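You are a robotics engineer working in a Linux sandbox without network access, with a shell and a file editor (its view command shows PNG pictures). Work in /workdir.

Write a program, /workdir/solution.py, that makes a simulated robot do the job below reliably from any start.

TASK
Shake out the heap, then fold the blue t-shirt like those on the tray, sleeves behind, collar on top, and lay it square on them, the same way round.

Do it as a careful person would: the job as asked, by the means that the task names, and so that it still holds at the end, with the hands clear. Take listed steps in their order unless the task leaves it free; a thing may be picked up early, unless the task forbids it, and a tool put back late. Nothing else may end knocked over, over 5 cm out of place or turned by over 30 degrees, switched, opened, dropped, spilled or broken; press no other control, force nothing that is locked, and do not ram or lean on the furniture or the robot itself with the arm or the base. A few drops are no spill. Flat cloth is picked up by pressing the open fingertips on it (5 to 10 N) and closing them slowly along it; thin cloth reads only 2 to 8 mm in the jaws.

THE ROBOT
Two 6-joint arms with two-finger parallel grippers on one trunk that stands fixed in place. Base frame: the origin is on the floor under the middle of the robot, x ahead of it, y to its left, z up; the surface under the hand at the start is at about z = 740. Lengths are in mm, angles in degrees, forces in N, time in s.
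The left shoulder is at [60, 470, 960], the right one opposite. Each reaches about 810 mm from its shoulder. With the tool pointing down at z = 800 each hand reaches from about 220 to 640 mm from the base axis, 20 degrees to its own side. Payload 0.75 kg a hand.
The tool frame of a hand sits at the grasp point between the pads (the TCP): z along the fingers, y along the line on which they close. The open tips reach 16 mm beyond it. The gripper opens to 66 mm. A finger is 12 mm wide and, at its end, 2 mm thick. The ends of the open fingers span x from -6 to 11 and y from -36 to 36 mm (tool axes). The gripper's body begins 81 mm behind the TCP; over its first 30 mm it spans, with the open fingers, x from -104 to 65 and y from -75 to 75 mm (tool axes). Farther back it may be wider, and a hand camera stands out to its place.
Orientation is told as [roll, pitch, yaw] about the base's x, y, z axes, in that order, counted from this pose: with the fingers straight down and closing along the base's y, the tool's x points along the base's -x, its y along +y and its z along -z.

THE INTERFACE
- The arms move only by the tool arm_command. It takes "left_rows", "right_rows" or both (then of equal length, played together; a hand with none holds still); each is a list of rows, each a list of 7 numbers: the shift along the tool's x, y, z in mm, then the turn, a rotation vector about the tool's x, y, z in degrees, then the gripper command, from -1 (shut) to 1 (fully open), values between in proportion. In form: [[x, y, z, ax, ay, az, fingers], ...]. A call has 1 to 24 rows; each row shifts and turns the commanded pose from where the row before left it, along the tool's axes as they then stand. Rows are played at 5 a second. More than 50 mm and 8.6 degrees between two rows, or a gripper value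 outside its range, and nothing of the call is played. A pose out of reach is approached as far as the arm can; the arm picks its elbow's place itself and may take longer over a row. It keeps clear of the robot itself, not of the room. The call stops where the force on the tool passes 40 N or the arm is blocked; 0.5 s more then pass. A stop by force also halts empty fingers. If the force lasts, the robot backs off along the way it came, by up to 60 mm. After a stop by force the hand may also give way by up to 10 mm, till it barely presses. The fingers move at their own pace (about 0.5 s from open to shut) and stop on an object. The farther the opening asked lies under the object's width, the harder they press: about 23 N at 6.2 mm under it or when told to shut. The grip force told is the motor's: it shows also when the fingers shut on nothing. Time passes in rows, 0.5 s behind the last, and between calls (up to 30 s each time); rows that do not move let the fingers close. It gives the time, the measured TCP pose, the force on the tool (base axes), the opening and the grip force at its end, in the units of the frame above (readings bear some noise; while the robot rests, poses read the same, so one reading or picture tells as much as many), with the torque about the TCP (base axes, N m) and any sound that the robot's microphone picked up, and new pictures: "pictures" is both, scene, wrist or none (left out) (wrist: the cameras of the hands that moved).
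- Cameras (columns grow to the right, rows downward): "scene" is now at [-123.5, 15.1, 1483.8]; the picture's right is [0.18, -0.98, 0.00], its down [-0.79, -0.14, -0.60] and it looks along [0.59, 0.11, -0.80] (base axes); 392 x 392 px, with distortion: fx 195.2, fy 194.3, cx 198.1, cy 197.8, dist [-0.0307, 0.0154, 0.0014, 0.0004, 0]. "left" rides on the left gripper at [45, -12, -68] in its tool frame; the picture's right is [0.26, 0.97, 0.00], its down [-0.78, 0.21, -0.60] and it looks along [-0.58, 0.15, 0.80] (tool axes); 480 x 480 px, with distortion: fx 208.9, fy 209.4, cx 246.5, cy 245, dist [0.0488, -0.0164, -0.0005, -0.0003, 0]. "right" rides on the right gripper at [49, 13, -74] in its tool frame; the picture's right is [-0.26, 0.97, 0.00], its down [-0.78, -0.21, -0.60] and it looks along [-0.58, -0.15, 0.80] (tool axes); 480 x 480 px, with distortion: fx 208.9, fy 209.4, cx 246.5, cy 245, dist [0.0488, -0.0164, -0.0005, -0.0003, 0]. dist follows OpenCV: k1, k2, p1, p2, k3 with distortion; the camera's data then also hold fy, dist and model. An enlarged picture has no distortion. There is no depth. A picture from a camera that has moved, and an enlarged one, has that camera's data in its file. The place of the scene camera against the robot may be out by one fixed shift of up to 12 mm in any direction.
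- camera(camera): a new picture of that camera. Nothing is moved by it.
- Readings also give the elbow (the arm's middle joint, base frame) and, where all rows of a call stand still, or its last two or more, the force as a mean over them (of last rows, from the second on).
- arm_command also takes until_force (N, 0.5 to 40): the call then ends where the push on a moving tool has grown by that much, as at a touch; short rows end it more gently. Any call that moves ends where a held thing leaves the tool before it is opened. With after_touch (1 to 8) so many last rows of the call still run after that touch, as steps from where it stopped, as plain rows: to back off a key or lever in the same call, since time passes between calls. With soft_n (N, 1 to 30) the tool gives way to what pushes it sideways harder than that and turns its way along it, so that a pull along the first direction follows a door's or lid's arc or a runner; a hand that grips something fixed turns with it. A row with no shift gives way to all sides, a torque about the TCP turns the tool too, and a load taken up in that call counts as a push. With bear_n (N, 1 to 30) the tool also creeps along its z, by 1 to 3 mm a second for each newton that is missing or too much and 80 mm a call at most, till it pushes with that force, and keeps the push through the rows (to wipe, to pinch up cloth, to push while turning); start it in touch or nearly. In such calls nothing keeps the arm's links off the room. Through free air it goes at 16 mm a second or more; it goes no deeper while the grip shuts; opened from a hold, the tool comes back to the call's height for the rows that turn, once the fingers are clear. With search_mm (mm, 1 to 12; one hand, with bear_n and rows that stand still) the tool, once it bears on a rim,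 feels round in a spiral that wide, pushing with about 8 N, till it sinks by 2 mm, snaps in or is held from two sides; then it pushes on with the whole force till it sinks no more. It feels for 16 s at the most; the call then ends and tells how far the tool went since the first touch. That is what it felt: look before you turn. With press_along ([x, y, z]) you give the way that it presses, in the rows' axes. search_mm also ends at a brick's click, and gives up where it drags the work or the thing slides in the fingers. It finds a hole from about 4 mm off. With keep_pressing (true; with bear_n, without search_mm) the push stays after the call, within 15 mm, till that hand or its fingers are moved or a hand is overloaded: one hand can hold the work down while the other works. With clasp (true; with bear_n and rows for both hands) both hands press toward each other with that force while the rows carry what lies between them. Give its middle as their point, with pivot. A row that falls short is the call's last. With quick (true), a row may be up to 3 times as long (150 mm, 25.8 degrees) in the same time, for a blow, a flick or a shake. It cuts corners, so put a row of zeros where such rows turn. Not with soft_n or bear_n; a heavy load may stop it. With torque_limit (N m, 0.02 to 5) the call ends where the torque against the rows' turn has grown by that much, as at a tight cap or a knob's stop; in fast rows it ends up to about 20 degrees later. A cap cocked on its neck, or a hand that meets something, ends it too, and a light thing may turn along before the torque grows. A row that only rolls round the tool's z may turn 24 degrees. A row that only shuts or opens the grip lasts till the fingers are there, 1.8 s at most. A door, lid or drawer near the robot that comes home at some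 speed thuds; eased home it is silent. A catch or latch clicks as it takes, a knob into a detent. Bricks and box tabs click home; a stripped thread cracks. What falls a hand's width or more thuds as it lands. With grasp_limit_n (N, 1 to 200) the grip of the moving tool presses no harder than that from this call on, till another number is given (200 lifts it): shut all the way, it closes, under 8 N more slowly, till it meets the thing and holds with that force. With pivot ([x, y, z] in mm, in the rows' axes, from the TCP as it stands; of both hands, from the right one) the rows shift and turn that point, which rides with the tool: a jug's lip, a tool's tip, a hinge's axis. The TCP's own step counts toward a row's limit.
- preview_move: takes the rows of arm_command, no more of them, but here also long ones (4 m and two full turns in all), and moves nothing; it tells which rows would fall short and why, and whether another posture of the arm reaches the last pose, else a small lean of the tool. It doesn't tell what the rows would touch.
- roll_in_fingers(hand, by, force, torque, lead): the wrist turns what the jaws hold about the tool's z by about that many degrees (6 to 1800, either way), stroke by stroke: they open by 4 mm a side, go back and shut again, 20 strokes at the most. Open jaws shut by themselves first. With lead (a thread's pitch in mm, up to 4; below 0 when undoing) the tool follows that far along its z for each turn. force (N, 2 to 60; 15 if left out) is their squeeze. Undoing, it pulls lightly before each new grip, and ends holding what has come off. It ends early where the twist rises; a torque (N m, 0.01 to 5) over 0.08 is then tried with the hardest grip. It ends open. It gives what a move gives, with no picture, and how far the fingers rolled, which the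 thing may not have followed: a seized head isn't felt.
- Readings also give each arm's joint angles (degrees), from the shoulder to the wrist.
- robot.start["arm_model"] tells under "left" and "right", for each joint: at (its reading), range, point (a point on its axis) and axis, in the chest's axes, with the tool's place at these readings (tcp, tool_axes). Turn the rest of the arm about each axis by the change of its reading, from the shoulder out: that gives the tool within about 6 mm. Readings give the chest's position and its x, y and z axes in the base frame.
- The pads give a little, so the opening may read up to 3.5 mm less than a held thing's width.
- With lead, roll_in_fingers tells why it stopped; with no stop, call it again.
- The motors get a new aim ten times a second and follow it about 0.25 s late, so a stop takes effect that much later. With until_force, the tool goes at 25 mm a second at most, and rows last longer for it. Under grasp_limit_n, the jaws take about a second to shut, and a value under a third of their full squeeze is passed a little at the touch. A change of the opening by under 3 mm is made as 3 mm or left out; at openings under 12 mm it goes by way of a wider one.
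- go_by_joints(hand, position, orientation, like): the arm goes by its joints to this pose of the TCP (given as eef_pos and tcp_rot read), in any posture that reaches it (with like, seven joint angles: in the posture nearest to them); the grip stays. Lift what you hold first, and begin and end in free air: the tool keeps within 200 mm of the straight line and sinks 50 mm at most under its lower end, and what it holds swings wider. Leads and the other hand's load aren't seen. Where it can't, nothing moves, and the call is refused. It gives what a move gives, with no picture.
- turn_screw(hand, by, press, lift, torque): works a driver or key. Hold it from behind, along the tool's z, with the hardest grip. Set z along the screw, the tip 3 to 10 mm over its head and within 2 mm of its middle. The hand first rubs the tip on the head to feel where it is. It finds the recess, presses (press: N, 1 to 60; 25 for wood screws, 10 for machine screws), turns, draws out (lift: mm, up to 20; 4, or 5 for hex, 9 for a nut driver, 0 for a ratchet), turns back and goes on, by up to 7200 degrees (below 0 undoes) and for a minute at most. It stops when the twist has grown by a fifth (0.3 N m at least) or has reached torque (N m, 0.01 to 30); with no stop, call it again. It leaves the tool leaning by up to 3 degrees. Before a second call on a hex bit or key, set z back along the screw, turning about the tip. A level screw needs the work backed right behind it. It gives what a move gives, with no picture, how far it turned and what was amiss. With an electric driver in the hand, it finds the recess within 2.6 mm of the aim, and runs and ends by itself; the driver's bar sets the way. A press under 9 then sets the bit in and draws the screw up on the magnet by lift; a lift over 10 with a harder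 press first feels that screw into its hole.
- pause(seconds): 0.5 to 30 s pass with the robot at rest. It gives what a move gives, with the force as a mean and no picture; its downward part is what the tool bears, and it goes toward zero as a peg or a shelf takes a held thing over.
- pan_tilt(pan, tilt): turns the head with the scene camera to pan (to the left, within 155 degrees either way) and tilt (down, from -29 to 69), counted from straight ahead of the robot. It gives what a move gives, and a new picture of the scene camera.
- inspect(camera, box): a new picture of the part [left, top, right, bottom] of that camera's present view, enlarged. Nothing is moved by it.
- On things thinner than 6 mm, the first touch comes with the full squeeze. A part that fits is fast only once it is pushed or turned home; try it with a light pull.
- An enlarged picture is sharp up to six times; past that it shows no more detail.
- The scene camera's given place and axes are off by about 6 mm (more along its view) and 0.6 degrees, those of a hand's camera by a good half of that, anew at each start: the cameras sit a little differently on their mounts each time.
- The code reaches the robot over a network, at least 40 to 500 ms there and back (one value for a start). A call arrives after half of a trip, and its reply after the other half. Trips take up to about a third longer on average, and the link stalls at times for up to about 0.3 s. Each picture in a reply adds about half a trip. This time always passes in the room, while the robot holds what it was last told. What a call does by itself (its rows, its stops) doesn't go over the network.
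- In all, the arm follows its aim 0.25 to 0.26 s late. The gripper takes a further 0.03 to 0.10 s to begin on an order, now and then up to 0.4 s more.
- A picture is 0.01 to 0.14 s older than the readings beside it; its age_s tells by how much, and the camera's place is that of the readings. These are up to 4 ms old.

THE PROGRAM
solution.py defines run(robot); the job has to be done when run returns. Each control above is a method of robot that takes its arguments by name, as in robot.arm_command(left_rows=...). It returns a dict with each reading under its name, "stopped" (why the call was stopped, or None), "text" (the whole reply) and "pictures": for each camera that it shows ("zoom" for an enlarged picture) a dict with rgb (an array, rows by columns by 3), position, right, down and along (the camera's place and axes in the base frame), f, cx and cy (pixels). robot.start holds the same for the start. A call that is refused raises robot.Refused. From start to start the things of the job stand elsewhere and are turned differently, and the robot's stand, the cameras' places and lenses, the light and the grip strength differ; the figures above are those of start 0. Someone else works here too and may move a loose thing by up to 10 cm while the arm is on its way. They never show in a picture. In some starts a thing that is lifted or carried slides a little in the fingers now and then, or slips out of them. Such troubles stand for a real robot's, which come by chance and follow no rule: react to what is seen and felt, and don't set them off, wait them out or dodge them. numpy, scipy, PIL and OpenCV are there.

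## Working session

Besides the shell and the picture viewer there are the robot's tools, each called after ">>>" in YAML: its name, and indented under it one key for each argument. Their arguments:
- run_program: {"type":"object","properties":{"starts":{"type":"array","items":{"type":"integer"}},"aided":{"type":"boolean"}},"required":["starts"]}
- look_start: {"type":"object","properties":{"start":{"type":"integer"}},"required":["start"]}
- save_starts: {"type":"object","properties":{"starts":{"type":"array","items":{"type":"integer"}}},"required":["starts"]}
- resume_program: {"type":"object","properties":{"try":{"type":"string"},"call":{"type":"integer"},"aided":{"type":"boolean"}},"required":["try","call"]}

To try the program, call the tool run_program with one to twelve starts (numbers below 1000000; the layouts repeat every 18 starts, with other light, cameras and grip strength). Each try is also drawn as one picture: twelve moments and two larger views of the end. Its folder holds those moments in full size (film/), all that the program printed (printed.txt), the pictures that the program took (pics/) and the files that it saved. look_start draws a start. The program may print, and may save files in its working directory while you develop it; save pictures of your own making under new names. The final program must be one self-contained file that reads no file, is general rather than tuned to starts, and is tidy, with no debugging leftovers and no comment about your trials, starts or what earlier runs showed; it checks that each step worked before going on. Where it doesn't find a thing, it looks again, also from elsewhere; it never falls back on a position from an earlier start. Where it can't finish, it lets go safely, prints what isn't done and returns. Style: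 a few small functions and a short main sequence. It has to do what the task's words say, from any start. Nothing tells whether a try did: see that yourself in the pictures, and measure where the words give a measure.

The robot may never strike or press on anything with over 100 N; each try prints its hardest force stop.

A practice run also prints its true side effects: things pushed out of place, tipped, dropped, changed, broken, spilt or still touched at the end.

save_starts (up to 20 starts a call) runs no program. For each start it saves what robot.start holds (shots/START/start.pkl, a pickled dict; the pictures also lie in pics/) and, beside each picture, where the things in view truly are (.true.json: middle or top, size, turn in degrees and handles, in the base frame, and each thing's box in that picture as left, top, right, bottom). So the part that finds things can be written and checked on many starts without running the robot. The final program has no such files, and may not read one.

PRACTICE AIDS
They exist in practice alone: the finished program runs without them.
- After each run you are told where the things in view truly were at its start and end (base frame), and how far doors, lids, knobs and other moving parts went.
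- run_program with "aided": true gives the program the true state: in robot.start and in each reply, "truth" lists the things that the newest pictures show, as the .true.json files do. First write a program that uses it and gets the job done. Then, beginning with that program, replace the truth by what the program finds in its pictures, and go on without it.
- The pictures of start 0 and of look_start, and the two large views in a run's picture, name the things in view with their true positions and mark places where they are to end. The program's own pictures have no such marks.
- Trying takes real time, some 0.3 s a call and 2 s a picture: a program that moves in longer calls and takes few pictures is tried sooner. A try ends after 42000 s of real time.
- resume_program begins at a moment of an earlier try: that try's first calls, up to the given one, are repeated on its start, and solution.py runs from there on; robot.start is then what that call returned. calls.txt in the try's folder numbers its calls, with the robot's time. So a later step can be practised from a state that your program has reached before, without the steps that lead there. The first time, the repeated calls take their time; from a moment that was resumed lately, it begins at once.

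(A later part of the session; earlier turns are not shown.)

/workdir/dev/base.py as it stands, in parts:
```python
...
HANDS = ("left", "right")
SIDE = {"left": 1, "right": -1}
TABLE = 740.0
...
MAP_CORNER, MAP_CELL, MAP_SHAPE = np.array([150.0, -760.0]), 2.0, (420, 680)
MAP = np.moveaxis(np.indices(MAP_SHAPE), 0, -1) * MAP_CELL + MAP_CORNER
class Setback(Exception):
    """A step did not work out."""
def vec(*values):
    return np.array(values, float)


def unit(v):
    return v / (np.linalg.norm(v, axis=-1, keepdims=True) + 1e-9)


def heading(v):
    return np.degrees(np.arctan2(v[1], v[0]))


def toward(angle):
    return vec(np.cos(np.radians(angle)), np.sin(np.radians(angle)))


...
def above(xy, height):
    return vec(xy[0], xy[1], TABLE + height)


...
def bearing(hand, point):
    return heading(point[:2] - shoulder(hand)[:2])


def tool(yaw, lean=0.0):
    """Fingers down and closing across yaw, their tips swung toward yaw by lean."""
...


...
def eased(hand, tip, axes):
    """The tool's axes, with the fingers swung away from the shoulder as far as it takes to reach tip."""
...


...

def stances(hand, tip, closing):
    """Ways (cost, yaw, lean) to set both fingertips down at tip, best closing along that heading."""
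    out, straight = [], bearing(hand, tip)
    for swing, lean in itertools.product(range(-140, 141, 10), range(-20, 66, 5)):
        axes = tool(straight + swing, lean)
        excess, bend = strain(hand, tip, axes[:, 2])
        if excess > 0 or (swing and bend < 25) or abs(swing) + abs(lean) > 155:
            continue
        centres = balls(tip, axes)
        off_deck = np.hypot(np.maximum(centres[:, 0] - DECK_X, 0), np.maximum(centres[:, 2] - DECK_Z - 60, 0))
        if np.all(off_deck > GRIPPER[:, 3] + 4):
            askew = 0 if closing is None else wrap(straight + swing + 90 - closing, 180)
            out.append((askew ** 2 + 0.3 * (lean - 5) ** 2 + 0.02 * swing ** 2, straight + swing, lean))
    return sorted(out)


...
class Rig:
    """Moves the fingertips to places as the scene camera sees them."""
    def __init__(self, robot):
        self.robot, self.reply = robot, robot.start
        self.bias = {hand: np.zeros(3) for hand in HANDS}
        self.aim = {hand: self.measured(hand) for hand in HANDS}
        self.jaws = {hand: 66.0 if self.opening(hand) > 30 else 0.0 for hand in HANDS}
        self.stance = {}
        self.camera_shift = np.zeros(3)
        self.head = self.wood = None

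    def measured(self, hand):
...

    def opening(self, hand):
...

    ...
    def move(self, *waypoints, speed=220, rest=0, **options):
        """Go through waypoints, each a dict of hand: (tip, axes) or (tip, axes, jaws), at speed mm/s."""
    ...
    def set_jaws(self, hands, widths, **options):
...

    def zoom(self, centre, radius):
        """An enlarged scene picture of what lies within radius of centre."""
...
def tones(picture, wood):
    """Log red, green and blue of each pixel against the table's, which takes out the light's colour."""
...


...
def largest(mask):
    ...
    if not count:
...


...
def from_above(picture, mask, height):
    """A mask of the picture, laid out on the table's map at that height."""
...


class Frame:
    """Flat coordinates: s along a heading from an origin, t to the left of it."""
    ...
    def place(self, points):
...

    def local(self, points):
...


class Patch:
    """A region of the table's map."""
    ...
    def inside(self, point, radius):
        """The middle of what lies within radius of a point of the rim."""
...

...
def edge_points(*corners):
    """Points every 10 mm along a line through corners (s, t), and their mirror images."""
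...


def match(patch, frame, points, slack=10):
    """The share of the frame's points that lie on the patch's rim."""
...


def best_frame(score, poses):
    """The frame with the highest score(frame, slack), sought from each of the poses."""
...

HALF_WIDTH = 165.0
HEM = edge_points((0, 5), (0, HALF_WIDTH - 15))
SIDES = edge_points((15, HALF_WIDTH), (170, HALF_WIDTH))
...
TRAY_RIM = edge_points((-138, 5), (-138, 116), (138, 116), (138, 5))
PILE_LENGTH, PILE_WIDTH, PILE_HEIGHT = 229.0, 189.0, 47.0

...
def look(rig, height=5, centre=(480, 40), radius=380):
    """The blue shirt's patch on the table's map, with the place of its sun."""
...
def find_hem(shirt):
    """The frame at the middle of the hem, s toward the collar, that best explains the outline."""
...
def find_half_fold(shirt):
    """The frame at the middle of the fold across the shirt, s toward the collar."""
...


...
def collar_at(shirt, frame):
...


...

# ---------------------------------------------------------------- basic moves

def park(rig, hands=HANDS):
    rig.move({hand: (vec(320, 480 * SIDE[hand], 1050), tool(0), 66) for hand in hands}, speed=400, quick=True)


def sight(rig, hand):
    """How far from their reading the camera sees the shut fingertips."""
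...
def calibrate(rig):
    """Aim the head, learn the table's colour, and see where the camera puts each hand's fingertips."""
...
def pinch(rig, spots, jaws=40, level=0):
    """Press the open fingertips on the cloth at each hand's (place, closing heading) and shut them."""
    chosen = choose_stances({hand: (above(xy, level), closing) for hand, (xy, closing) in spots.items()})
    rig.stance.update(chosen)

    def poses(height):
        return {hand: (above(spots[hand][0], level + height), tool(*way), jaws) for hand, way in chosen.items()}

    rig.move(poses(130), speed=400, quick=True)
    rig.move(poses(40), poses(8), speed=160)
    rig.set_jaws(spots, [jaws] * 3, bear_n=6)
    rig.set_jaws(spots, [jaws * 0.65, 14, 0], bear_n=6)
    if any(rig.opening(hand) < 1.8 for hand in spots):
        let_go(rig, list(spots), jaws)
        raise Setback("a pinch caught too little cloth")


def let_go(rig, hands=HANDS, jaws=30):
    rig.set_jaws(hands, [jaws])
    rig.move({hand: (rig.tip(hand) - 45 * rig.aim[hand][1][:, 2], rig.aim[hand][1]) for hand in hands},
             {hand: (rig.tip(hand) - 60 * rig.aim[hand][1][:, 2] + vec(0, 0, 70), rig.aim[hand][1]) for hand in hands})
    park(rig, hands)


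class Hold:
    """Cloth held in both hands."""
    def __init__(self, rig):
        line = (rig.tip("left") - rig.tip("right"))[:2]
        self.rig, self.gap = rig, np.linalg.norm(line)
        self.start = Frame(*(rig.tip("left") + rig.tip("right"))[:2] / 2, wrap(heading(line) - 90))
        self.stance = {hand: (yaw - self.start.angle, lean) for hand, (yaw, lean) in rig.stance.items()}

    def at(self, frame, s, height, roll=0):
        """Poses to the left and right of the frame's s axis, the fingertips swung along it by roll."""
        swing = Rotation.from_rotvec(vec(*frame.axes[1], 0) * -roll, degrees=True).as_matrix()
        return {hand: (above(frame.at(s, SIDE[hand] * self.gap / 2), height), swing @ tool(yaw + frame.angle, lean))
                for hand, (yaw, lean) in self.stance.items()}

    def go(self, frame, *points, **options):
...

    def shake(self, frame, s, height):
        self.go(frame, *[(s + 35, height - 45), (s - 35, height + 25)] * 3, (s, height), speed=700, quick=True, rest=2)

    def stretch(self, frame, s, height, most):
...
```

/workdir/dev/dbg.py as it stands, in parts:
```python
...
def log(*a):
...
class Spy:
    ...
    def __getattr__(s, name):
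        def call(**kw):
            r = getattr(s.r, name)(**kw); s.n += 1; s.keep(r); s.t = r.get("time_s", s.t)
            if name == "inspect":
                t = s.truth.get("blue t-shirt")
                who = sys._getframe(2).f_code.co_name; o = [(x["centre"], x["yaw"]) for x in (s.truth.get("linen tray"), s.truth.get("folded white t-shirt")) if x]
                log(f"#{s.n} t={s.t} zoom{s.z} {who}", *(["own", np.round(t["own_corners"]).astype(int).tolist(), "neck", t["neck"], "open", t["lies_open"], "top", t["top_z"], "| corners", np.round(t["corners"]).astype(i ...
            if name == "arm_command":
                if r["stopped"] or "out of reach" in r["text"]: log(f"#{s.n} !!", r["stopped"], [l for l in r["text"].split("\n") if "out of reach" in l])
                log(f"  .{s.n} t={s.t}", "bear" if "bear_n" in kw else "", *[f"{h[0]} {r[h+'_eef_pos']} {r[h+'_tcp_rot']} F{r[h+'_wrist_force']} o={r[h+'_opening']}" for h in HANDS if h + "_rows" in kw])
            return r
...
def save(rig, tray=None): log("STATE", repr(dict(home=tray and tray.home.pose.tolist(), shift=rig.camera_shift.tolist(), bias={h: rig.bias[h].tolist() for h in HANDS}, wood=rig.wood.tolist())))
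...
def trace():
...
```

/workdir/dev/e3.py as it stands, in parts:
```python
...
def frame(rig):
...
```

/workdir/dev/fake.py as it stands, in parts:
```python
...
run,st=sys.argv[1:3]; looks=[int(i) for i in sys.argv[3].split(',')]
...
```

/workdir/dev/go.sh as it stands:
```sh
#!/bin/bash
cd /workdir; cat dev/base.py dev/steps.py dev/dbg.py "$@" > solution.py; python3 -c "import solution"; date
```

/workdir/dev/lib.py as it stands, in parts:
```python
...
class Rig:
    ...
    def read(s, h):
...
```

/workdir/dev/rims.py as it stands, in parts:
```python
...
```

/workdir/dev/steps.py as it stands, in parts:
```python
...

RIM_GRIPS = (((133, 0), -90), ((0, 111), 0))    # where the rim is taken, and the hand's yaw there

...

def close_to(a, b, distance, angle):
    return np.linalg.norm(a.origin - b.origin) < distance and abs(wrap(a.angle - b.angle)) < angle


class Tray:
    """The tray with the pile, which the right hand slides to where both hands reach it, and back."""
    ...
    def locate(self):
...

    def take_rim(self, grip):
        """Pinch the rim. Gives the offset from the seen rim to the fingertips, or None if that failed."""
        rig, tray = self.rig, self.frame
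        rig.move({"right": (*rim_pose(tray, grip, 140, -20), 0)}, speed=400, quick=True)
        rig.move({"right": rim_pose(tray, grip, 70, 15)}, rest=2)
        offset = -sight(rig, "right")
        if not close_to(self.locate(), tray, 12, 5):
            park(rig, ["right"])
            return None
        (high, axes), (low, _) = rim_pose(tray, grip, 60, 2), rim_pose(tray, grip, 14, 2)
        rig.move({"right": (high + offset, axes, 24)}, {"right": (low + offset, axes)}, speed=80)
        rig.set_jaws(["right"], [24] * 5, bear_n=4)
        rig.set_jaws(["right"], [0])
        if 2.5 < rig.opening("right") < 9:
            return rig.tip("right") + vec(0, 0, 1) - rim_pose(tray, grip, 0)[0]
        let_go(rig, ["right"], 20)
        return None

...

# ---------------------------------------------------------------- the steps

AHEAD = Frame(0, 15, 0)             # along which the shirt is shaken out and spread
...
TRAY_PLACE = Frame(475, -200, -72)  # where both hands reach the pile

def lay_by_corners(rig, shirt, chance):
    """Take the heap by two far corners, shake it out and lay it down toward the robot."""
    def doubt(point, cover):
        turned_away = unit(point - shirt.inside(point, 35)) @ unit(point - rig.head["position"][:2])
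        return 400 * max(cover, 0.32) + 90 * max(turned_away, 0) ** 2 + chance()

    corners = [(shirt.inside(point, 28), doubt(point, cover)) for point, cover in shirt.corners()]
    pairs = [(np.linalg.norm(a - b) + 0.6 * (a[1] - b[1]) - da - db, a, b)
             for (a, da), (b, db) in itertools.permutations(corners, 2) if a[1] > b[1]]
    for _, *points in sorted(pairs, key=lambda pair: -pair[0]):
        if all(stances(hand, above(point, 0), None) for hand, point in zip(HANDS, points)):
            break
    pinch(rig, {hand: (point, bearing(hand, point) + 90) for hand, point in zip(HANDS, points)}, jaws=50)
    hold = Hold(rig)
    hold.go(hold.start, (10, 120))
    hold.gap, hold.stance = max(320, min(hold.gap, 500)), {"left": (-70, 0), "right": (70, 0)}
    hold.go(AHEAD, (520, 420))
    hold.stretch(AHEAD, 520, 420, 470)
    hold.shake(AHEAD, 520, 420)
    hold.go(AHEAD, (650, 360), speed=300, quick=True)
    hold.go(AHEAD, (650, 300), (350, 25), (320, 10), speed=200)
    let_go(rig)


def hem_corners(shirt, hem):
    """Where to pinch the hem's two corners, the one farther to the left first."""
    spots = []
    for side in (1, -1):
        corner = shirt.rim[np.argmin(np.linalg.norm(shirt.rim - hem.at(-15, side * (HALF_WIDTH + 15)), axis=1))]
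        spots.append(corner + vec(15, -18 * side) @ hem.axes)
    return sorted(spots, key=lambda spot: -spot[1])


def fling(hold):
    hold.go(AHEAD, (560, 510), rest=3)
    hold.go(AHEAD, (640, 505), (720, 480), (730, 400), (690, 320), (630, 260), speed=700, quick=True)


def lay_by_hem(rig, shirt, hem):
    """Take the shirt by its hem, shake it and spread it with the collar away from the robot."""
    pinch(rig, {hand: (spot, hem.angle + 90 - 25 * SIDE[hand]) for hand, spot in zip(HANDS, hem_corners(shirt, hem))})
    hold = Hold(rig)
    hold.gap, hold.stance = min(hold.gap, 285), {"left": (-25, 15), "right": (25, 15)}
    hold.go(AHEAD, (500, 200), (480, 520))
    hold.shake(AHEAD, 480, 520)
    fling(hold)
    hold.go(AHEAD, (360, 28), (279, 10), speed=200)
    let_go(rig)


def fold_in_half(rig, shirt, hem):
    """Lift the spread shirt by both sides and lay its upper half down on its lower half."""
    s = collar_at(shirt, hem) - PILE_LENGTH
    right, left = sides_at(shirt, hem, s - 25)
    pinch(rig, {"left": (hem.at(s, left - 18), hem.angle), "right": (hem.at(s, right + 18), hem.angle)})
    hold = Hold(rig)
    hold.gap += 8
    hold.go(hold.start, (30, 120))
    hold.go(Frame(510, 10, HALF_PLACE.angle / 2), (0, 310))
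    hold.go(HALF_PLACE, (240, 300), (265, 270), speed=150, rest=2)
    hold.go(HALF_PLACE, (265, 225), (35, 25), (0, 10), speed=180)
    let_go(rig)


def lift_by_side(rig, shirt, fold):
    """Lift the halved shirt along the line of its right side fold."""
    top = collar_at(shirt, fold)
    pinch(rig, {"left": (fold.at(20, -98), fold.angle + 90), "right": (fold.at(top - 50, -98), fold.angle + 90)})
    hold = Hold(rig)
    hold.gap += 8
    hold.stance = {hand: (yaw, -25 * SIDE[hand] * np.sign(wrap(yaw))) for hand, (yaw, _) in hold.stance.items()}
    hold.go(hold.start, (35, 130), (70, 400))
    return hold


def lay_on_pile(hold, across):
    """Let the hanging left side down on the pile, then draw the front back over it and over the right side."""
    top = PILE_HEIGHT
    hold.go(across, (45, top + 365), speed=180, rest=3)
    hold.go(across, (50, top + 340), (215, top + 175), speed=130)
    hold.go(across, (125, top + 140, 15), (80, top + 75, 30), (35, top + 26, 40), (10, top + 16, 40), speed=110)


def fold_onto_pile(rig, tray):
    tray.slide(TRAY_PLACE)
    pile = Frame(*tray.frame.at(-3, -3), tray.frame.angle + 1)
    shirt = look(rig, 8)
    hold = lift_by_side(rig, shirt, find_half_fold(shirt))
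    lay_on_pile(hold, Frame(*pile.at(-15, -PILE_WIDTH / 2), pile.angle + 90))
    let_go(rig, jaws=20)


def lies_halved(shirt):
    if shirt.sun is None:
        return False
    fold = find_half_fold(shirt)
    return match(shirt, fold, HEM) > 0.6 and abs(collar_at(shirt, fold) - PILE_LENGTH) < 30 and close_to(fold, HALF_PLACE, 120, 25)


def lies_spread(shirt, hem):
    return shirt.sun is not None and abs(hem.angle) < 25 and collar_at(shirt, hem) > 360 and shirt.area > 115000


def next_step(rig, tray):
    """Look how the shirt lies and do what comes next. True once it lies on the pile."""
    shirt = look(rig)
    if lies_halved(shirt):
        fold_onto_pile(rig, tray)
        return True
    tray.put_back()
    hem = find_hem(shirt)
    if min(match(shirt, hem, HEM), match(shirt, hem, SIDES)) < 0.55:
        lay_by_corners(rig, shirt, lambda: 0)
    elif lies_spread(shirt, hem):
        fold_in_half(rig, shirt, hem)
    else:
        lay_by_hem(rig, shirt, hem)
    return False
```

View /workdir/tmp/a.png

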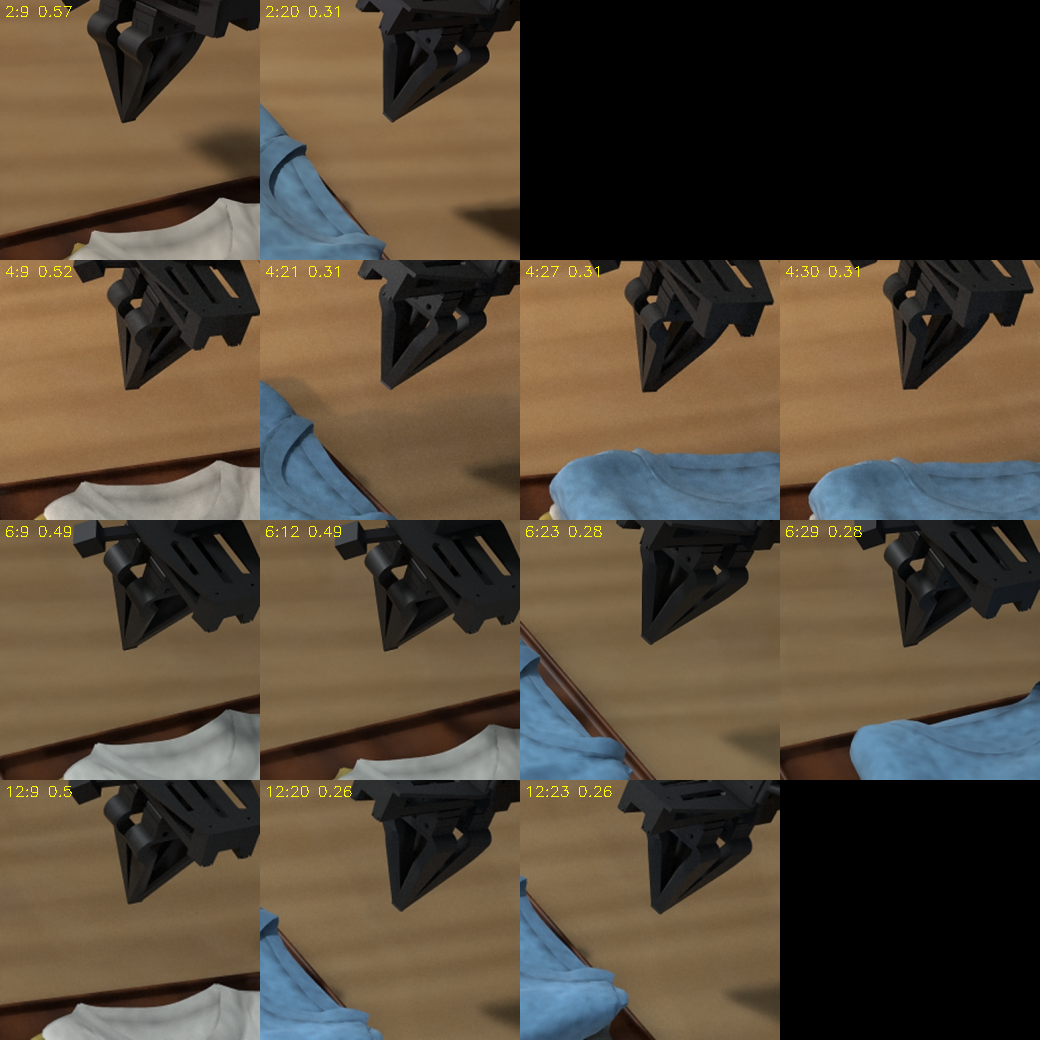

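```bash
cd /workdir && python3 - <<'E'
s=open('dev/base.py').read()
def rep(a,b):
    global s
    assert s.count(a)==1,(a,s.count(a)); s=s.replace(a,b)
rep('''def stances(hand, tip, closing):
    """Ways (cost, yaw, lean) to set both fingertips down at tip, best closing along that heading."""''','''def stances(hand, tip, closing=None, best_lean=5):
    """Ways (cost, yaw, lean) to set both fingertips down at tip, best closing along that heading."""''')
rep("range(-20, 66, 5)","range(-35, 66, 5)"); rep("abs(lean) > 155","abs(lean) > 160"); rep("(lean - 5) ** 2","(lean - best_lean) ** 2")
rep("{hand: (above(xy, level), closing) for hand, (xy, closing) in spots.items()}","{hand: (above(xy, level), *wishes) for hand, (xy, *wishes) in spots.items()}")
rep("HALF_WIDTH = 165.0","HALF_WIDTH = 162.0")
rep('''    rig.set_jaws(hands, [jaws])
''','''    rig.stance = {hand: way for hand, way in rig.stance.items() if hand not in hands}
    rig.set_jaws(hands, [jaws])
''')
rep('''for hand, (yaw, lean) in rig.stance.items()}

    def at''','''for hand, (yaw, lean) in rig.stance.items()}
        self.trim = {hand: np.zeros(3) for hand in HANDS}

    def at''')
rep('''        return {hand: (above(frame.at(s, SIDE[hand] * self.gap / 2), height), swing @ tool(yaw + frame.angle, lean))
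                for hand''','''        return {hand: (above(frame.at(s, SIDE[hand] * self.gap / 2), height) + self.trim[hand],
                       swing @ tool(yaw + frame.angle, lean)) for hand''')
rep('''    def shake(self''','''    def learn_sag(self):
        """From now on aim beyond each place by as much as the soft arms fall short at present."""
        self.trim = {hand: np.clip(self.rig.tip(hand) - self.rig.measured(hand)[0], -25, 25) for hand in HANDS}

    def shake(self''')
rep('''PILE_LENGTH, PILE''','''PILE_EDGE = np.vstack([edge_points((-115, 5), (-115, 85)), edge_points((-100, 96), (80, 96)), edge_points((100, 85), (114, 55))])
PILE_LENGTH, PILE''')
rep('''

# ---------------------------------------------------------------- basic moves''','''

def find_pile(rig, tray):
    """The frame at the middle of the top shirt on the tray."""
    picture = rig.zoom(above(tray.origin, 0), 240)
    red, _, blue = tones(picture, rig.wood)
    pale = from_above(picture, (blue - red > 0.2) & (blue > -0.7), PILE_HEIGHT - 6) & np.all(np.abs(tray.local(MAP)) < (160, 135), -1)
    pale = largest(ndimage.binary_opening(pale, iterations=2))
    if pale.sum() * MAP_CELL ** 2 < 0.6 * PILE_LENGTH * PILE_WIDTH:
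        raise Setback("the shirts on the tray are not in view")
    patch = Patch(pale)
    return best_frame(lambda frame, slack: match(patch, frame, PILE_EDGE, slack), [tray.pose])


# ---------------------------------------------------------------- basic moves''')
open('dev/base.py','w').write(s)

s=open('dev/steps.py').read()
a=s.index("RIM_GRIPS ="); b=s.index("def close_to")
s=s[:a]+'''COLLAR_END, LEFT_SIDE = vec(133, 0), vec(0, 111)    # where the tray's rim is taken


def rim_pose(tray, spot, height, outward=0.0):
    """The right hand astride the tray's rim, leaning away from the pile."""
    out = tray.angle + heading(spot)
    tilt = Rotation.from_rotvec(22 * vec(*toward(out + 90), 0), degrees=True).as_matrix()
    tip = above(tray.place(spot) + (outward + 0.4 * max(height - 12, 0)) * toward(out), height)
    return tip, tilt @ tool(tray.angle + 90 - heading(spot))


def rim_in_reach(tray, spot):
    tip, axes = rim_pose(tray, spot, 5)
    return eased("right", tip, axes)[:, 2] @ axes[:, 2] > np.cos(np.radians(10))


'''+s[b:]
a=s.index("    def take_rim"); b=s.index("# ---------------------------------------------------------------- the steps")
s=s[:a]+'''    def take_rim(self, spot):
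        """Pinch the rim. Gives the offset from the seen rim to the fingertips, or None if that failed."""
        rig, tray = self.rig, self.frame
        rig.move({"right": (*rim_pose(tray, spot, 140, -20), 0)}, speed=400, quick=True)
        rig.move({"right": rim_pose(tray, spot, 70, 15 if spot is COLLAR_END else 60)}, rest=2)
        offset = -sight(rig, "right")
        if not close_to(self.locate(), tray, 20, 8):
            park(rig, ["right"])
            return None
        (high, axes), (low, _) = rim_pose(tray, spot, 60, 6), rim_pose(tray, spot, 10, 6)
        rig.move({"right": (high + offset, axes, 26)}, {"right": (low + offset, axes)}, speed=80)
        rig.set_jaws(["right"], [26] * 5, bear_n=5)
        rig.set_jaws(["right"], [0])
        if 2.5 < rig.opening("right") < 10:
            return rig.tip("right") + vec(0, 0, 1) - rim_pose(tray, spot, 0)[0]
        self.release()
        return None

    def release(self):
        let_go(self.rig, ["right"], 16)

    def slide(self, goal, spot, distance=20, angle=12):
        """Bring the tray within distance and angle of goal."""
        for _ in range(4):
            if close_to(self.locate(), goal, distance, angle):
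                return
            start, offset = self.frame, self.take_rim(spot)
            if offset is None:
                continue
            self.away, way = True, np.linspace(start.pose, goal.pose, 9)[1:]
            for _ in range(3):
                poses = [rim_pose(Frame(*pose), spot, 0) for pose in way]
                self.rig.move(*[{"right": (tip + offset, axes)} for tip, axes in poses], speed=90)
                self.frame = goal
                if close_to(self.locate(), goal, distance / 2, angle / 2):
                    break
                way = [way[-1] + np.clip(goal.pose - self.frame.pose, (-40, -40, -15), (40, 40, 15))]
            self.release()
        if not close_to(self.locate(), goal, 1.5 * distance, 1.5 * angle):
            raise Setback("the tray could not be slid into place")

    def near_home(self):
        """The place nearest to the tray's own where the hand has room at the collar end."""
        places = (Frame(*self.home.pose + (-back, back / 3, 0)) for back in range(0, 400, 10))
        return next(place for place in places if rim_in_reach(place, COLLAR_END))

    def fetch(self):
        if not rim_in_reach(self.locate(), COLLAR_END):
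            self.slide(Frame(*self.near_home().pose - (30, 0, 0)), LEFT_SIDE, 25, 20)
        self.slide(TRAY_PLACE, COLLAR_END, 16, 5)

    def put_back(self):
        if self.away:
            self.slide(self.near_home(), COLLAR_END)
            self.slide(self.home, LEFT_SIDE, 24, 15)
            self.away = False


'''+s[b:]
a=s.index("def lay_by_corners"); b=s.index("def hem_corners")
s=s[:a]+'''def far_corners(rig, shirt):
    """Two sharp corners far apart, other than the two that the hands let go of last."""
    def doubt(point, cover):
        turned_away = unit(point - shirt.inside(point, 35)) @ unit(point - rig.head["position"][:2])
        return 400 * max(cover, 0.32) + 90 * max(turned_away, 0) ** 2

    corners = [(shirt.inside(point, 28), doubt(point, cover)) for point, cover in shirt.corners()]
    pairs = [(np.linalg.norm(a - b) + 0.6 * (a[1] - b[1]) - da - db, a, b)
             for (a, da), (b, db) in itertools.permutations(corners, 2) if a[1] > b[1]]
    for _, *points in sorted(pairs, key=lambda pair: -pair[0]):
        if np.linalg.norm(points - rig.last_held, axis=1).max() > 120 and \\
                all(stances(hand, above(point, 0)) for hand, point in zip(HANDS, points)):
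            return points
    raise Setback("no two corners of the t-shirt are in reach")


def lay_by_corners(rig, shirt):
    """Take the heap by two far corners, shake it out and lay it down toward the robot."""
    points = far_corners(rig, shirt)
    pinch(rig, {hand: (point, bearing(hand, point) + 90) for hand, point in zip(HANDS, points)}, jaws=50)
    hold = Hold(rig)
    hold.go(hold.start, (10, 120))
    hold.gap, hold.stance = np.clip(hold.gap, 340, 500), {"left": (-70, 0), "right": (70, 0)}
    hold.go(AHEAD, (520, 420))
    hold.stretch(AHEAD, 520, 420, 560)
    hold.shake(AHEAD, 520, 420)
    hold.go(AHEAD, (690, 400), speed=300, quick=True)
    hold.go(AHEAD, (690, 350), (350, 25), (300, 10), speed=200)
    rig.last_held = np.array([rig.tip(hand)[:2] for hand in HANDS])
    let_go(rig)


'''+s[b:]
a=s.index("def fling"); b=s.index("def lay_by_hem"); s=s[:a]+s[b:]
rep('''    fling(hold)
    hold.go(AHEAD, (360, 28), (279, 10), speed=200)''','''    hold.go(AHEAD, (725, 490), speed=300, quick=True, rest=2)
    hold.go(AHEAD, (735, 430), (715, 370), (660, 300), (360, 28), (279, 10), speed=200)''')
rep("collar_at(shirt, hem) - PILE_LENGTH","collar_at(shirt, hem) - PILE_LENGTH - 6")
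a=s.index("def lift_by_side"); b=s.index("def lies_halved")
s=s[:a]+'''def lift_by_side(rig, shirt, fold):
    """Lift the halved shirt along the line of its right side fold."""
    top = collar_at(shirt, fold)
    pinch(rig, {"left": (fold.at(22, -98), fold.angle + 90, 40), "right": (fold.at(top - 50, -101), fold.angle + 90, -30)})
    hold = Hold(rig)
    hold.gap += 8
    hold.go(hold.start, (35, 130), (70, 400))
    return hold


def lay_on_pile(hold, pile):
    """Let the hanging left side down on the pile, then draw the front back over it and over the right side."""
    across = Frame(*pile.at(-19, -PILE_WIDTH / 2), pile.angle + 91)
    back = Frame(*across.origin, across.angle + 3)
    top = PILE_HEIGHT
    hold.go(across, (45, top + 375), speed=180, rest=3)
    hold.learn_sag()
    hold.go(across, (50, top + 330), (215, top + 165), speed=130)
    hold.learn_sag()
    hold.go(back, (125, top + 135, 12), (80, top + 72, 24), (35, top + 24, 30), speed=110)
    hold.learn_sag()
    hold.go(back, (6, top + 14, 30), speed=60)


def fold_onto_pile(rig, tray):
    tray.fetch()
    tray.pile = find_pile(rig, tray.frame)
    shirt = look(rig, 8)
    hold = lift_by_side(rig, shirt, find_half_fold(shirt))
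    lay_on_pile(hold, tray.pile)
    let_go(rig, jaws=20)


def put_down(rig):
    """Lay whatever cloth a hand still holds on the table, and clear the hands."""
    held = [hand for hand in rig.stance if rig.jaws[hand] < 1 and rig.opening(hand) > 0.6][:1]
    let_go(rig, [hand for hand in HANDS if hand not in held])
    for hand in held:
        axes = tool(-45 * SIDE[hand])
        rig.move({hand: (above(rig.tip(hand), max(rig.tip(hand)[2] - TABLE, 300)), axes)}, {hand: (above((530, 100), 500), axes)},
                 {hand: (above((540, 100), 300), axes)}, {hand: (above((330, 150), 25), axes)})
        let_go(rig, [hand])


'''+s[b:]
rep("if min(match(shirt, hem, HEM), match(shirt, hem, SIDES)) < 0.55:","if min(match(shirt, hem, HEM, 13), match(shirt, hem, SIDES, 13)) < 0.55:")
rep("lay_by_corners(rig, shirt, lambda: 0)","lay_by_corners(rig, shirt)")
rep("abs(collar_at(shirt, fold) - PILE_LENGTH) < 30","abs(collar_at(shirt, fold) - PILE_LENGTH - 6) < 24")
open('dev/steps.py','w').write(s)
s=open('dev/base.py').read()
rep("        self.stance = {}\n","        self.stance = {}\n        self.last_held = np.zeros((2, 2))\n")
open('dev/base.py','w').write(s)
s=open('dev/dbg.py').read()
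rep('''o={r[h+'_opening']}"''','''J{[round(j) for j in r[h+'_joint angles'][4:]] if h+'_joint angles' in r else ''} o={r[h+'_opening']}"''')
open('dev/dbg.py','w').write(s)
E
cat > dev/e10.py <<'E'
def run(robot):
    t0 = time.time(); rig = Rig(Spy(robot)); trace()
    try:
        calibrate(rig); tray = Tray(rig); save(rig, tray)
        tray.fetch(); find_pile(rig, tray.frame); log("STEP lift"); tray.put_back()
    except Setback as e: log("GIVEUP", e)
E
cat > dev/e11.py <<'E'
_lay = lay_on_pile
def lay_on_pile(hold, pile):
    _lay(hold, pile); hold.rig.zoom(above(pile.origin, 55), 220)
def run(robot):
    t0 = time.time(); rig = Rig(Spy(robot)); trace()
    try:
        calibrate(rig); tray = Tray(rig); save(rig, tray)
        for _ in range(6):
            try:
                if next_step(rig, tray): break
            except Setback as e:
                log("SETBACK", e); put_down(rig)
        rig.zoom(above(tray.frame.origin, 55), 200)
        tray.put_back(); rig.zoom(above(tray.frame.origin, 55), 200)
    except Setback as e: log("GIVEUP", e)
    log("real", time.time() - t0)
E
cat > dev/t_state.py <<'E'
import sys; sys.path.insert(0,'/workdir/dev'); sys.path.insert(0,'/workdir')
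from tops import zoom
import solution as S, re, numpy as np
class R: pass
for s in sys.argv[2].split(','):
    L=open(f'runs/{sys.argv[1]}_start{s}/log.txt').read(); st=eval(re.search("STATE (.*)",L).group(1)); out=[]
    for i in re.findall(r'zoom(\d+) look',L):
        p=zoom(sys.argv[1],s,int(i)); p['position']=p['position']-st['shift']; r=R(); r.wood=np.array(st['wood']); r.zoom=lambda *a:p
        sh=S.look(r); h=S.find_hem(sh); out.append(f"{i}:{S.match(sh,h,S.HEM,13):.2f}/{S.match(sh,h,S.SIDES,13):.2f}"+'H'*bool(S.lies_halved(sh))+'S'*bool(S.lies_spread(sh,h)))
    print(s,*out)
E
dev/go.sh dev/e11.py; python3 dev/t_state.py 015 1,2,3,4,6,11,12,17; python3 dev/fake.py 013 6 2,3,4,6,6 2 550,-413,-8| grep  "JOINT\|DECK\|CLOSE\|SETB\|GIVE\|choose\|STEP"; dev/go.sh dev/e10.py
```

```text
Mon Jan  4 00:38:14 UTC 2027
1 3:0.64/0.00 4:0.94/0.93 6:0.96/0.78S 7:0.98/0.30 8:0.90/0.26 9:0.93/0.23
2 3:0.39/0.00 4:0.97/0.92 6:0.97/0.88S 7:0.96/0.32H 14:0.96/0.33H
3 3:0.64/0.00 4:0.96/0.86 5:0.94/0.92 7:0.98/0.90S 8:0.97/0.38H
4 3:0.61/0.00 4:0.97/0.99 6:0.95/0.88S 7:0.97/0.37H 15:0.98/0.36H
6 3:0.66/0.00 4:0.95/0.89 6:0.94/0.94S 7:0.96/0.34H 17:0.96/0.34H
11 3:0.48/0.00 4:0.98/0.91 6:0.94/0.92S 7:0.96/0.27H 14:0.96/0.28H
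12 3:0.44/0.00 4:0.91/0.92 6:0.98/0.93S 7:0.94/0.39H 14:0.94/0.38H
17 3:0.64/0.00 4:0.94/0.95 6:0.99/0.84S 7:0.94/0.24 8:0.96/0.26 9:0.98/0.26
STEP lay_by_corners after 6 . patch 37728.0 sun None
  choose_stances {'left': [-42.0, 5.0], 'right': [41.0, 30.0]}
STEP lay_by_hem after 27 . patch 107604.0 sun None F[606, 13, 178]
  choose_stances {'left': [-31.0, 15.0], 'right': [24.0, 15.0]}
STEP fold_in_half after 39 . patch 138892.0 sun [534.  -1.] F[275, -3, 0]
  choose_stances {'left': [-91.0, 5.0], 'right': [90.0, 5.0]}
STEP fold_onto_pile after 51 . .
STEP lift_by_side after 70 . patch 83472.0 sun [458. 145.] F[432, 222, -73]
  choose_stances {'left': [-76.0, 10.0], 'right': [-74.0, -30.0]}
STEP lay_on_pile after 75 . F[475, -200, -72]
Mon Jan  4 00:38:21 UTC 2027
```

>>> run_program:
  starts: [3,6,10,16,17]
  aided: true

```text
start 3: the program ran to its end; ended at 57 s after 60 calls; force stops 0; side effects: none; picture: runs/016_start3/film.png
truly, at the start (base frame, mm): blue t-shirt middle [464.0, 125.0, 774.0], its own corners (two of the hem, then the upper outer ends) [[386.0, 106.0, 741.0], [455.0, 127.0, 741.0], [526.0, 35.0, 741.0], [398.0, 192.0, 741.0]], the middle of its top edge [554.0, 115.0, 748.0], 20% lying open; folded white t-shirt middle [441.0, -440.0, 776.0], turned -65.0 degrees; folded yellow t-shirt middle [448.0, -433.0, 755.0], turned -68.0 degrees; linen tray middle [443.0, -434.0, 746.0], turned -67.0 degrees
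truly, at the end (base frame, mm): blue t-shirt middle [464.0, 125.0, 774.0], its own corners (two of the hem, then the upper outer ends) [[386.0, 106.0, 741.0], [455.0, 127.0, 741.0], [526.0, 35.0, 741.0], [398.0, 192.0, 741.0]], the middle of its top edge [554.0, 115.0, 748.0], 20% lying open; folded white t-shirt middle [438.0, -441.0, 776.0], turned -65.0 degrees; folded yellow t-shirt middle [446.0, -434.0, 755.0], turned -67.0 degrees; linen tray middle [443.0, -434.0, 746.0], turned -66.0 degrees

start 6: the program ran to its end; ended at 55 s after 52 calls; force stops 0; side effects: none; picture: runs/016_start6/film.png
truly, at the start (base frame, mm): blue t-shirt middle [496.0, 59.0, 774.0], its own corners (two of the hem, then the upper outer ends) [[418.0, 42.0, 741.0], [487.0, 62.0, 741.0], [555.0, -33.0, 741.0], [433.0, 128.0, 741.0]], the middle of its top edge [586.0, 47.0, 748.0], 20% lying open; folded white t-shirt middle [500.0, -411.0, 776.0], turned -78.0 degrees; folded yellow t-shirt middle [511.0, -399.0, 755.0], turned -81.0 degrees; linen tray middle [504.0, -405.0, 746.0], turned -79.0 degrees
truly, at the end (base frame, mm): blue t-shirt middle [496.0, 59.0, 774.0], its own corners (two of the hem, then the upper outer ends) [[418.0, 42.0, 741.0], [487.0, 62.0, 741.0], [555.0, -33.0, 741.0], [433.0, 128.0, 741.0]], the middle of its top edge [586.0, 47.0, 748.0], 20% lying open; folded white t-shirt middle [500.0, -411.0, 776.0], turned -78.0 degrees; folded yellow t-shirt middle [511.0, -399.0, 755.0], turned -81.0 degrees; linen tray middle [504.0, -405.0, 746.0], turned -79.0 degrees

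start 10: the program ran to its end; ended at 41 s after 39 calls; force stops 0; side effects: none; picture: runs/016_start10/film.png
truly, at the start (base frame, mm): blue t-shirt middle [455.0, 83.0, 774.0], its own corners (two of the hem, then the upper outer ends) [[379.0, 60.0, 741.0], [447.0, 85.0, 741.0], [523.0, -3.0, 741.0], [386.0, 146.0, 741.0]], the middle of its top edge [546.0, 79.0, 748.0], 20% lying open; folded white t-shirt middle [463.0, -448.0, 776.0], turned -98.0 degrees; folded yellow t-shirt middle [473.0, -448.0, 755.0], turned -101.0 degrees; linen tray middle [469.0, -444.0, 746.0], turned -100.0 degrees
truly, at the end (base frame, mm): blue t-shirt middle [455.0, 83.0, 774.0], its own corners (two of the hem, then the upper outer ends) [[379.0, 60.0, 741.0], [447.0, 85.0, 741.0], [523.0, -3.0, 741.0], [386.0, 146.0, 741.0]], the middle of its top edge [546.0, 79.0, 748.0], 20% lying open; folded white t-shirt middle [473.0, -452.0, 776.0], turned -97.0 degrees; folded yellow t-shirt middle [483.0, -453.0, 755.0], turned -100.0 degrees; linen tray middle [477.0, -448.0, 746.0], turned -99.0 degrees

start 16: the program ran to its end; ended at 66 s after 60 calls; force stops 0; side effects: none; picture: runs/016_start16/film.png
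truly, at the start (base frame, mm): blue t-shirt middle [446.0, 97.0, 774.0], its own corners (two of the hem, then the upper outer ends) [[367.0, 106.0, 741.0], [439.0, 102.0, 741.0], [473.0, -10.0, 741.0], [409.0, 183.0, 741.0]], the middle of its top edge [527.0, 56.0, 748.0], 20% lying open
truly, at the end (base frame, mm): blue t-shirt middle [447.0, 97.0, 774.0], its own corners (two of the hem, then the upper outer ends) [[367.0, 106.0, 741.0], [439.0, 102.0, 741.0], [484.0, -4.0, 741.0], [409.0, 183.0, 741.0]], the middle of its top edge [527.0, 56.0, 748.0], 20% lying open; folded white t-shirt middle [417.0, -365.0, 776.0], turned -72.0 degrees; folded yellow t-shirt middle [426.0, -355.0, 755.0], turned -75.0 degrees; linen tray middle [421.0, -359.0, 746.0], turned -74.0 degrees

start 17: the program ran to its end; ended at 82 s after 83 calls; force stops 0; side effects: none; picture: runs/016_start17/film.png
truly, at the start (base frame, mm): blue t-shirt middle [518.0, 25.0, 774.0], its own corners (two of the hem, then the upper outer ends) [[439.0, 12.0, 741.0], [510.0, 28.0, 741.0], [573.0, -70.0, 741.0], [459.0, 97.0, 741.0]], the middle of its top edge [607.0, 8.0, 748.0], 20% lying open
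truly, at the end (base frame, mm): blue t-shirt middle [522.0, 29.0, 774.0], its own corners (two of the hem, then the upper outer ends) [[440.0, 12.0, 741.0], [510.0, 28.0, 741.0], [582.0, -58.0, 741.0], [459.0, 97.0, 741.0]], the middle of its top edge [609.0, 10.0, 748.0], 19% lying open; folded white t-shirt middle [545.0, -426.0, 776.0], turned -96.0 degrees; folded yellow t-shirt middle [554.0, -426.0, 755.0], turned -99.0 degrees; linen tray middle [549.0, -423.0, 746.0], turned -98.0 degrees
```

```bash
cd /workdir && python3 dev/trays.py 016 3,6,10,16,17; python3 dev/rims.py 016 3,6,10,16,17; grep -h "!!\|GIVE" runs/016*/log.txt | cut -c1-200
```

```text
3 (443,-434,23)w[-4,-5] GRIP5.6,yaw113 (458,-207,-64)w[-6,-5] (462,-199,-71)w[-7,-4] LAY GRIP6.3,yaw19 (444,-369,-6)w[-7,-5] (428,-410,9)w[-7,-5] (428,-443,21)w[-6,-4] (425,-443,22)w[-6,-5] GRIP6.3,yaw113 (452,-441,25)w[-7,-4] (443,-434,24)w[-7,-4]
6 (504,-405,11)w[-5,-5] GRIP0.0,yaw11 GRIP0.0,yaw10 GRIP0.0,yaw10 GRIP0.0,yaw10
10 (469,-444,-10)w[-5,-5] GRIP5.0,yaw78 (473,-203,-67)w[-3,-5] (474,-190,-71)w[-3,-4] (470,-188,-72)w[-2,-4] LAY GRIP6.3,yaw17 (477,-448,-9)w[-3,-5]
16 (436,-367,24)w[-5,-4] GRIP5.5,yaw113 (427,-220,-47)w[-6,-4] (441,-201,-54)w[-6,-4] (461,-176,-65)w[-6,-5] (458,-177,-66)w[-6,-5] GRIP6.7,yaw24 (466,-183,-69)w[-5,-5] (476,-196,-73)w[-5,-5] (477,-208,-74)w[-5,-5] LAY GRIP7.0,yaw16 (431,-311,-2)w[-5,-5] (422,-355,15)w[-5,-5] (422,-359,16)w[-5,-5] (421,-359,16)w[-5,-5]
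17 (550,-413,-8)w[-5,-5] GRIP0.0,yaw-7 (548,-425,-8)w[-5,-3] GRIP6.3,yaw-8 (425,-390,-11)w[-5,-3] GRIP6.3,yaw79 (471,-206,-68)w[-4,-3] (477,-192,-76)w[-5,-4] (476,-192,-77)w[-5,-4] LAY GRIP6.5,yaw14 (459,-352,-23)w[-5,-4] (445,-386,-12)w[-4,-3] (445,-386,-12)w[-4,-4] GRIP6.1,yaw-11 (541,-407,-10)w[-4,-4] (551,-417,-8)w[-4,-4] (549,-423,-8)w[-4,-4]
3 0 [ 443. -434.   23.] fit err [11. -0.] sight [5. 2.] tip [144.   6.] 4 -> [144.   5.] 4 5.6
3 1 [ 462. -199.  -71.] fit err [2. 8.] sight [3. 4.] tip [141.   5.] 3 -> [138.   6.] 2 6.3
3 1 [ 425. -443.   22.] fit err [10.  0.] sight [5. 2.] tip [142.   8.] 6 -> [143.   7.] 5 6.3
6 0 [ 504. -405.   11.] fit err [  3. -11.] sight [-27. -35.] tip [ 34. 153.] 5 -> [ 33. 151.] 1 0.0
6 0 [ 504. -405.   11.] fit err [  2. -11.] sight [-14. -32.] tip [ 17. 144.] 5 -> [ 17. 141.] 0 0.0
6 0 [ 504. -405.   11.] fit err [  2. -11.] sight [-21. -39.] tip [ 27. 150.] 5 -> [ 26. 148.] 0 0.0
6 0 [ 504. -405.   11.] fit err [  2. -11.] sight [-16. -34.] tip [ 20. 143.] 5 -> [ 20. 142.] 0 0.0
10 0 [ 469. -444.  -10.] fit err [ -0. -10.] sight [  5. -11.] tip [133.   6.] 3 -> [134.   6.] 5 5.0
10 1 [ 470. -188.  -72.] fit err [ 7. -1.] sight [  1. -14.] tip [143.  10.] 9 -> [140.  10.] 9 6.3
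16 0 [ 436. -367.   24.] fit err [ 1. -3.] sight [ 2. -6.] tip [140.   7.] 2 -> [140.   7.] 3 5.5
16 0 [ 458. -177.  -66.] fit err [1. 3.] sight [ 7. -1.] tip [135.   0.] 2 -> [133.   1.] 1 6.7
16 1 [ 477. -208.  -74.] fit err [2. 1.] sight [ 6. -1.] tip [131.  -0.] 3 -> [130.   0.] 1 7.0
17 0 [ 550. -413.   -8.] fit err [ 9. -4.] sight [-4. -1.] tip [ 10. 122.] 10 -> [ 12. 116.] 4 0.0
17 0 [ 548. -425.   -8.] fit err [10. -4.] sight [-7.  0.] tip [ 14. 110.] 7 -> [ 14. 108.] 6 6.3
17 0 [ 425. -390.  -11.] fit err [ 9. -4.] sight [11. -4.] tip [137.  -7.] 5 -> [137.  -6.] 4 6.3
17 1 [ 476. -192.  -77.] fit err [4. 6.] sight [10.  5.] tip [133.   0.] 3 -> [130.   1.] 2 6.5
17 1 [ 445. -386.  -12.] fit err [ 7. -5.] sight [-6. -1.] tip [ 10. 119.] 7 -> [ 10. 118.] 6 6.1
GIVEUP the tray could not be slid into place
```

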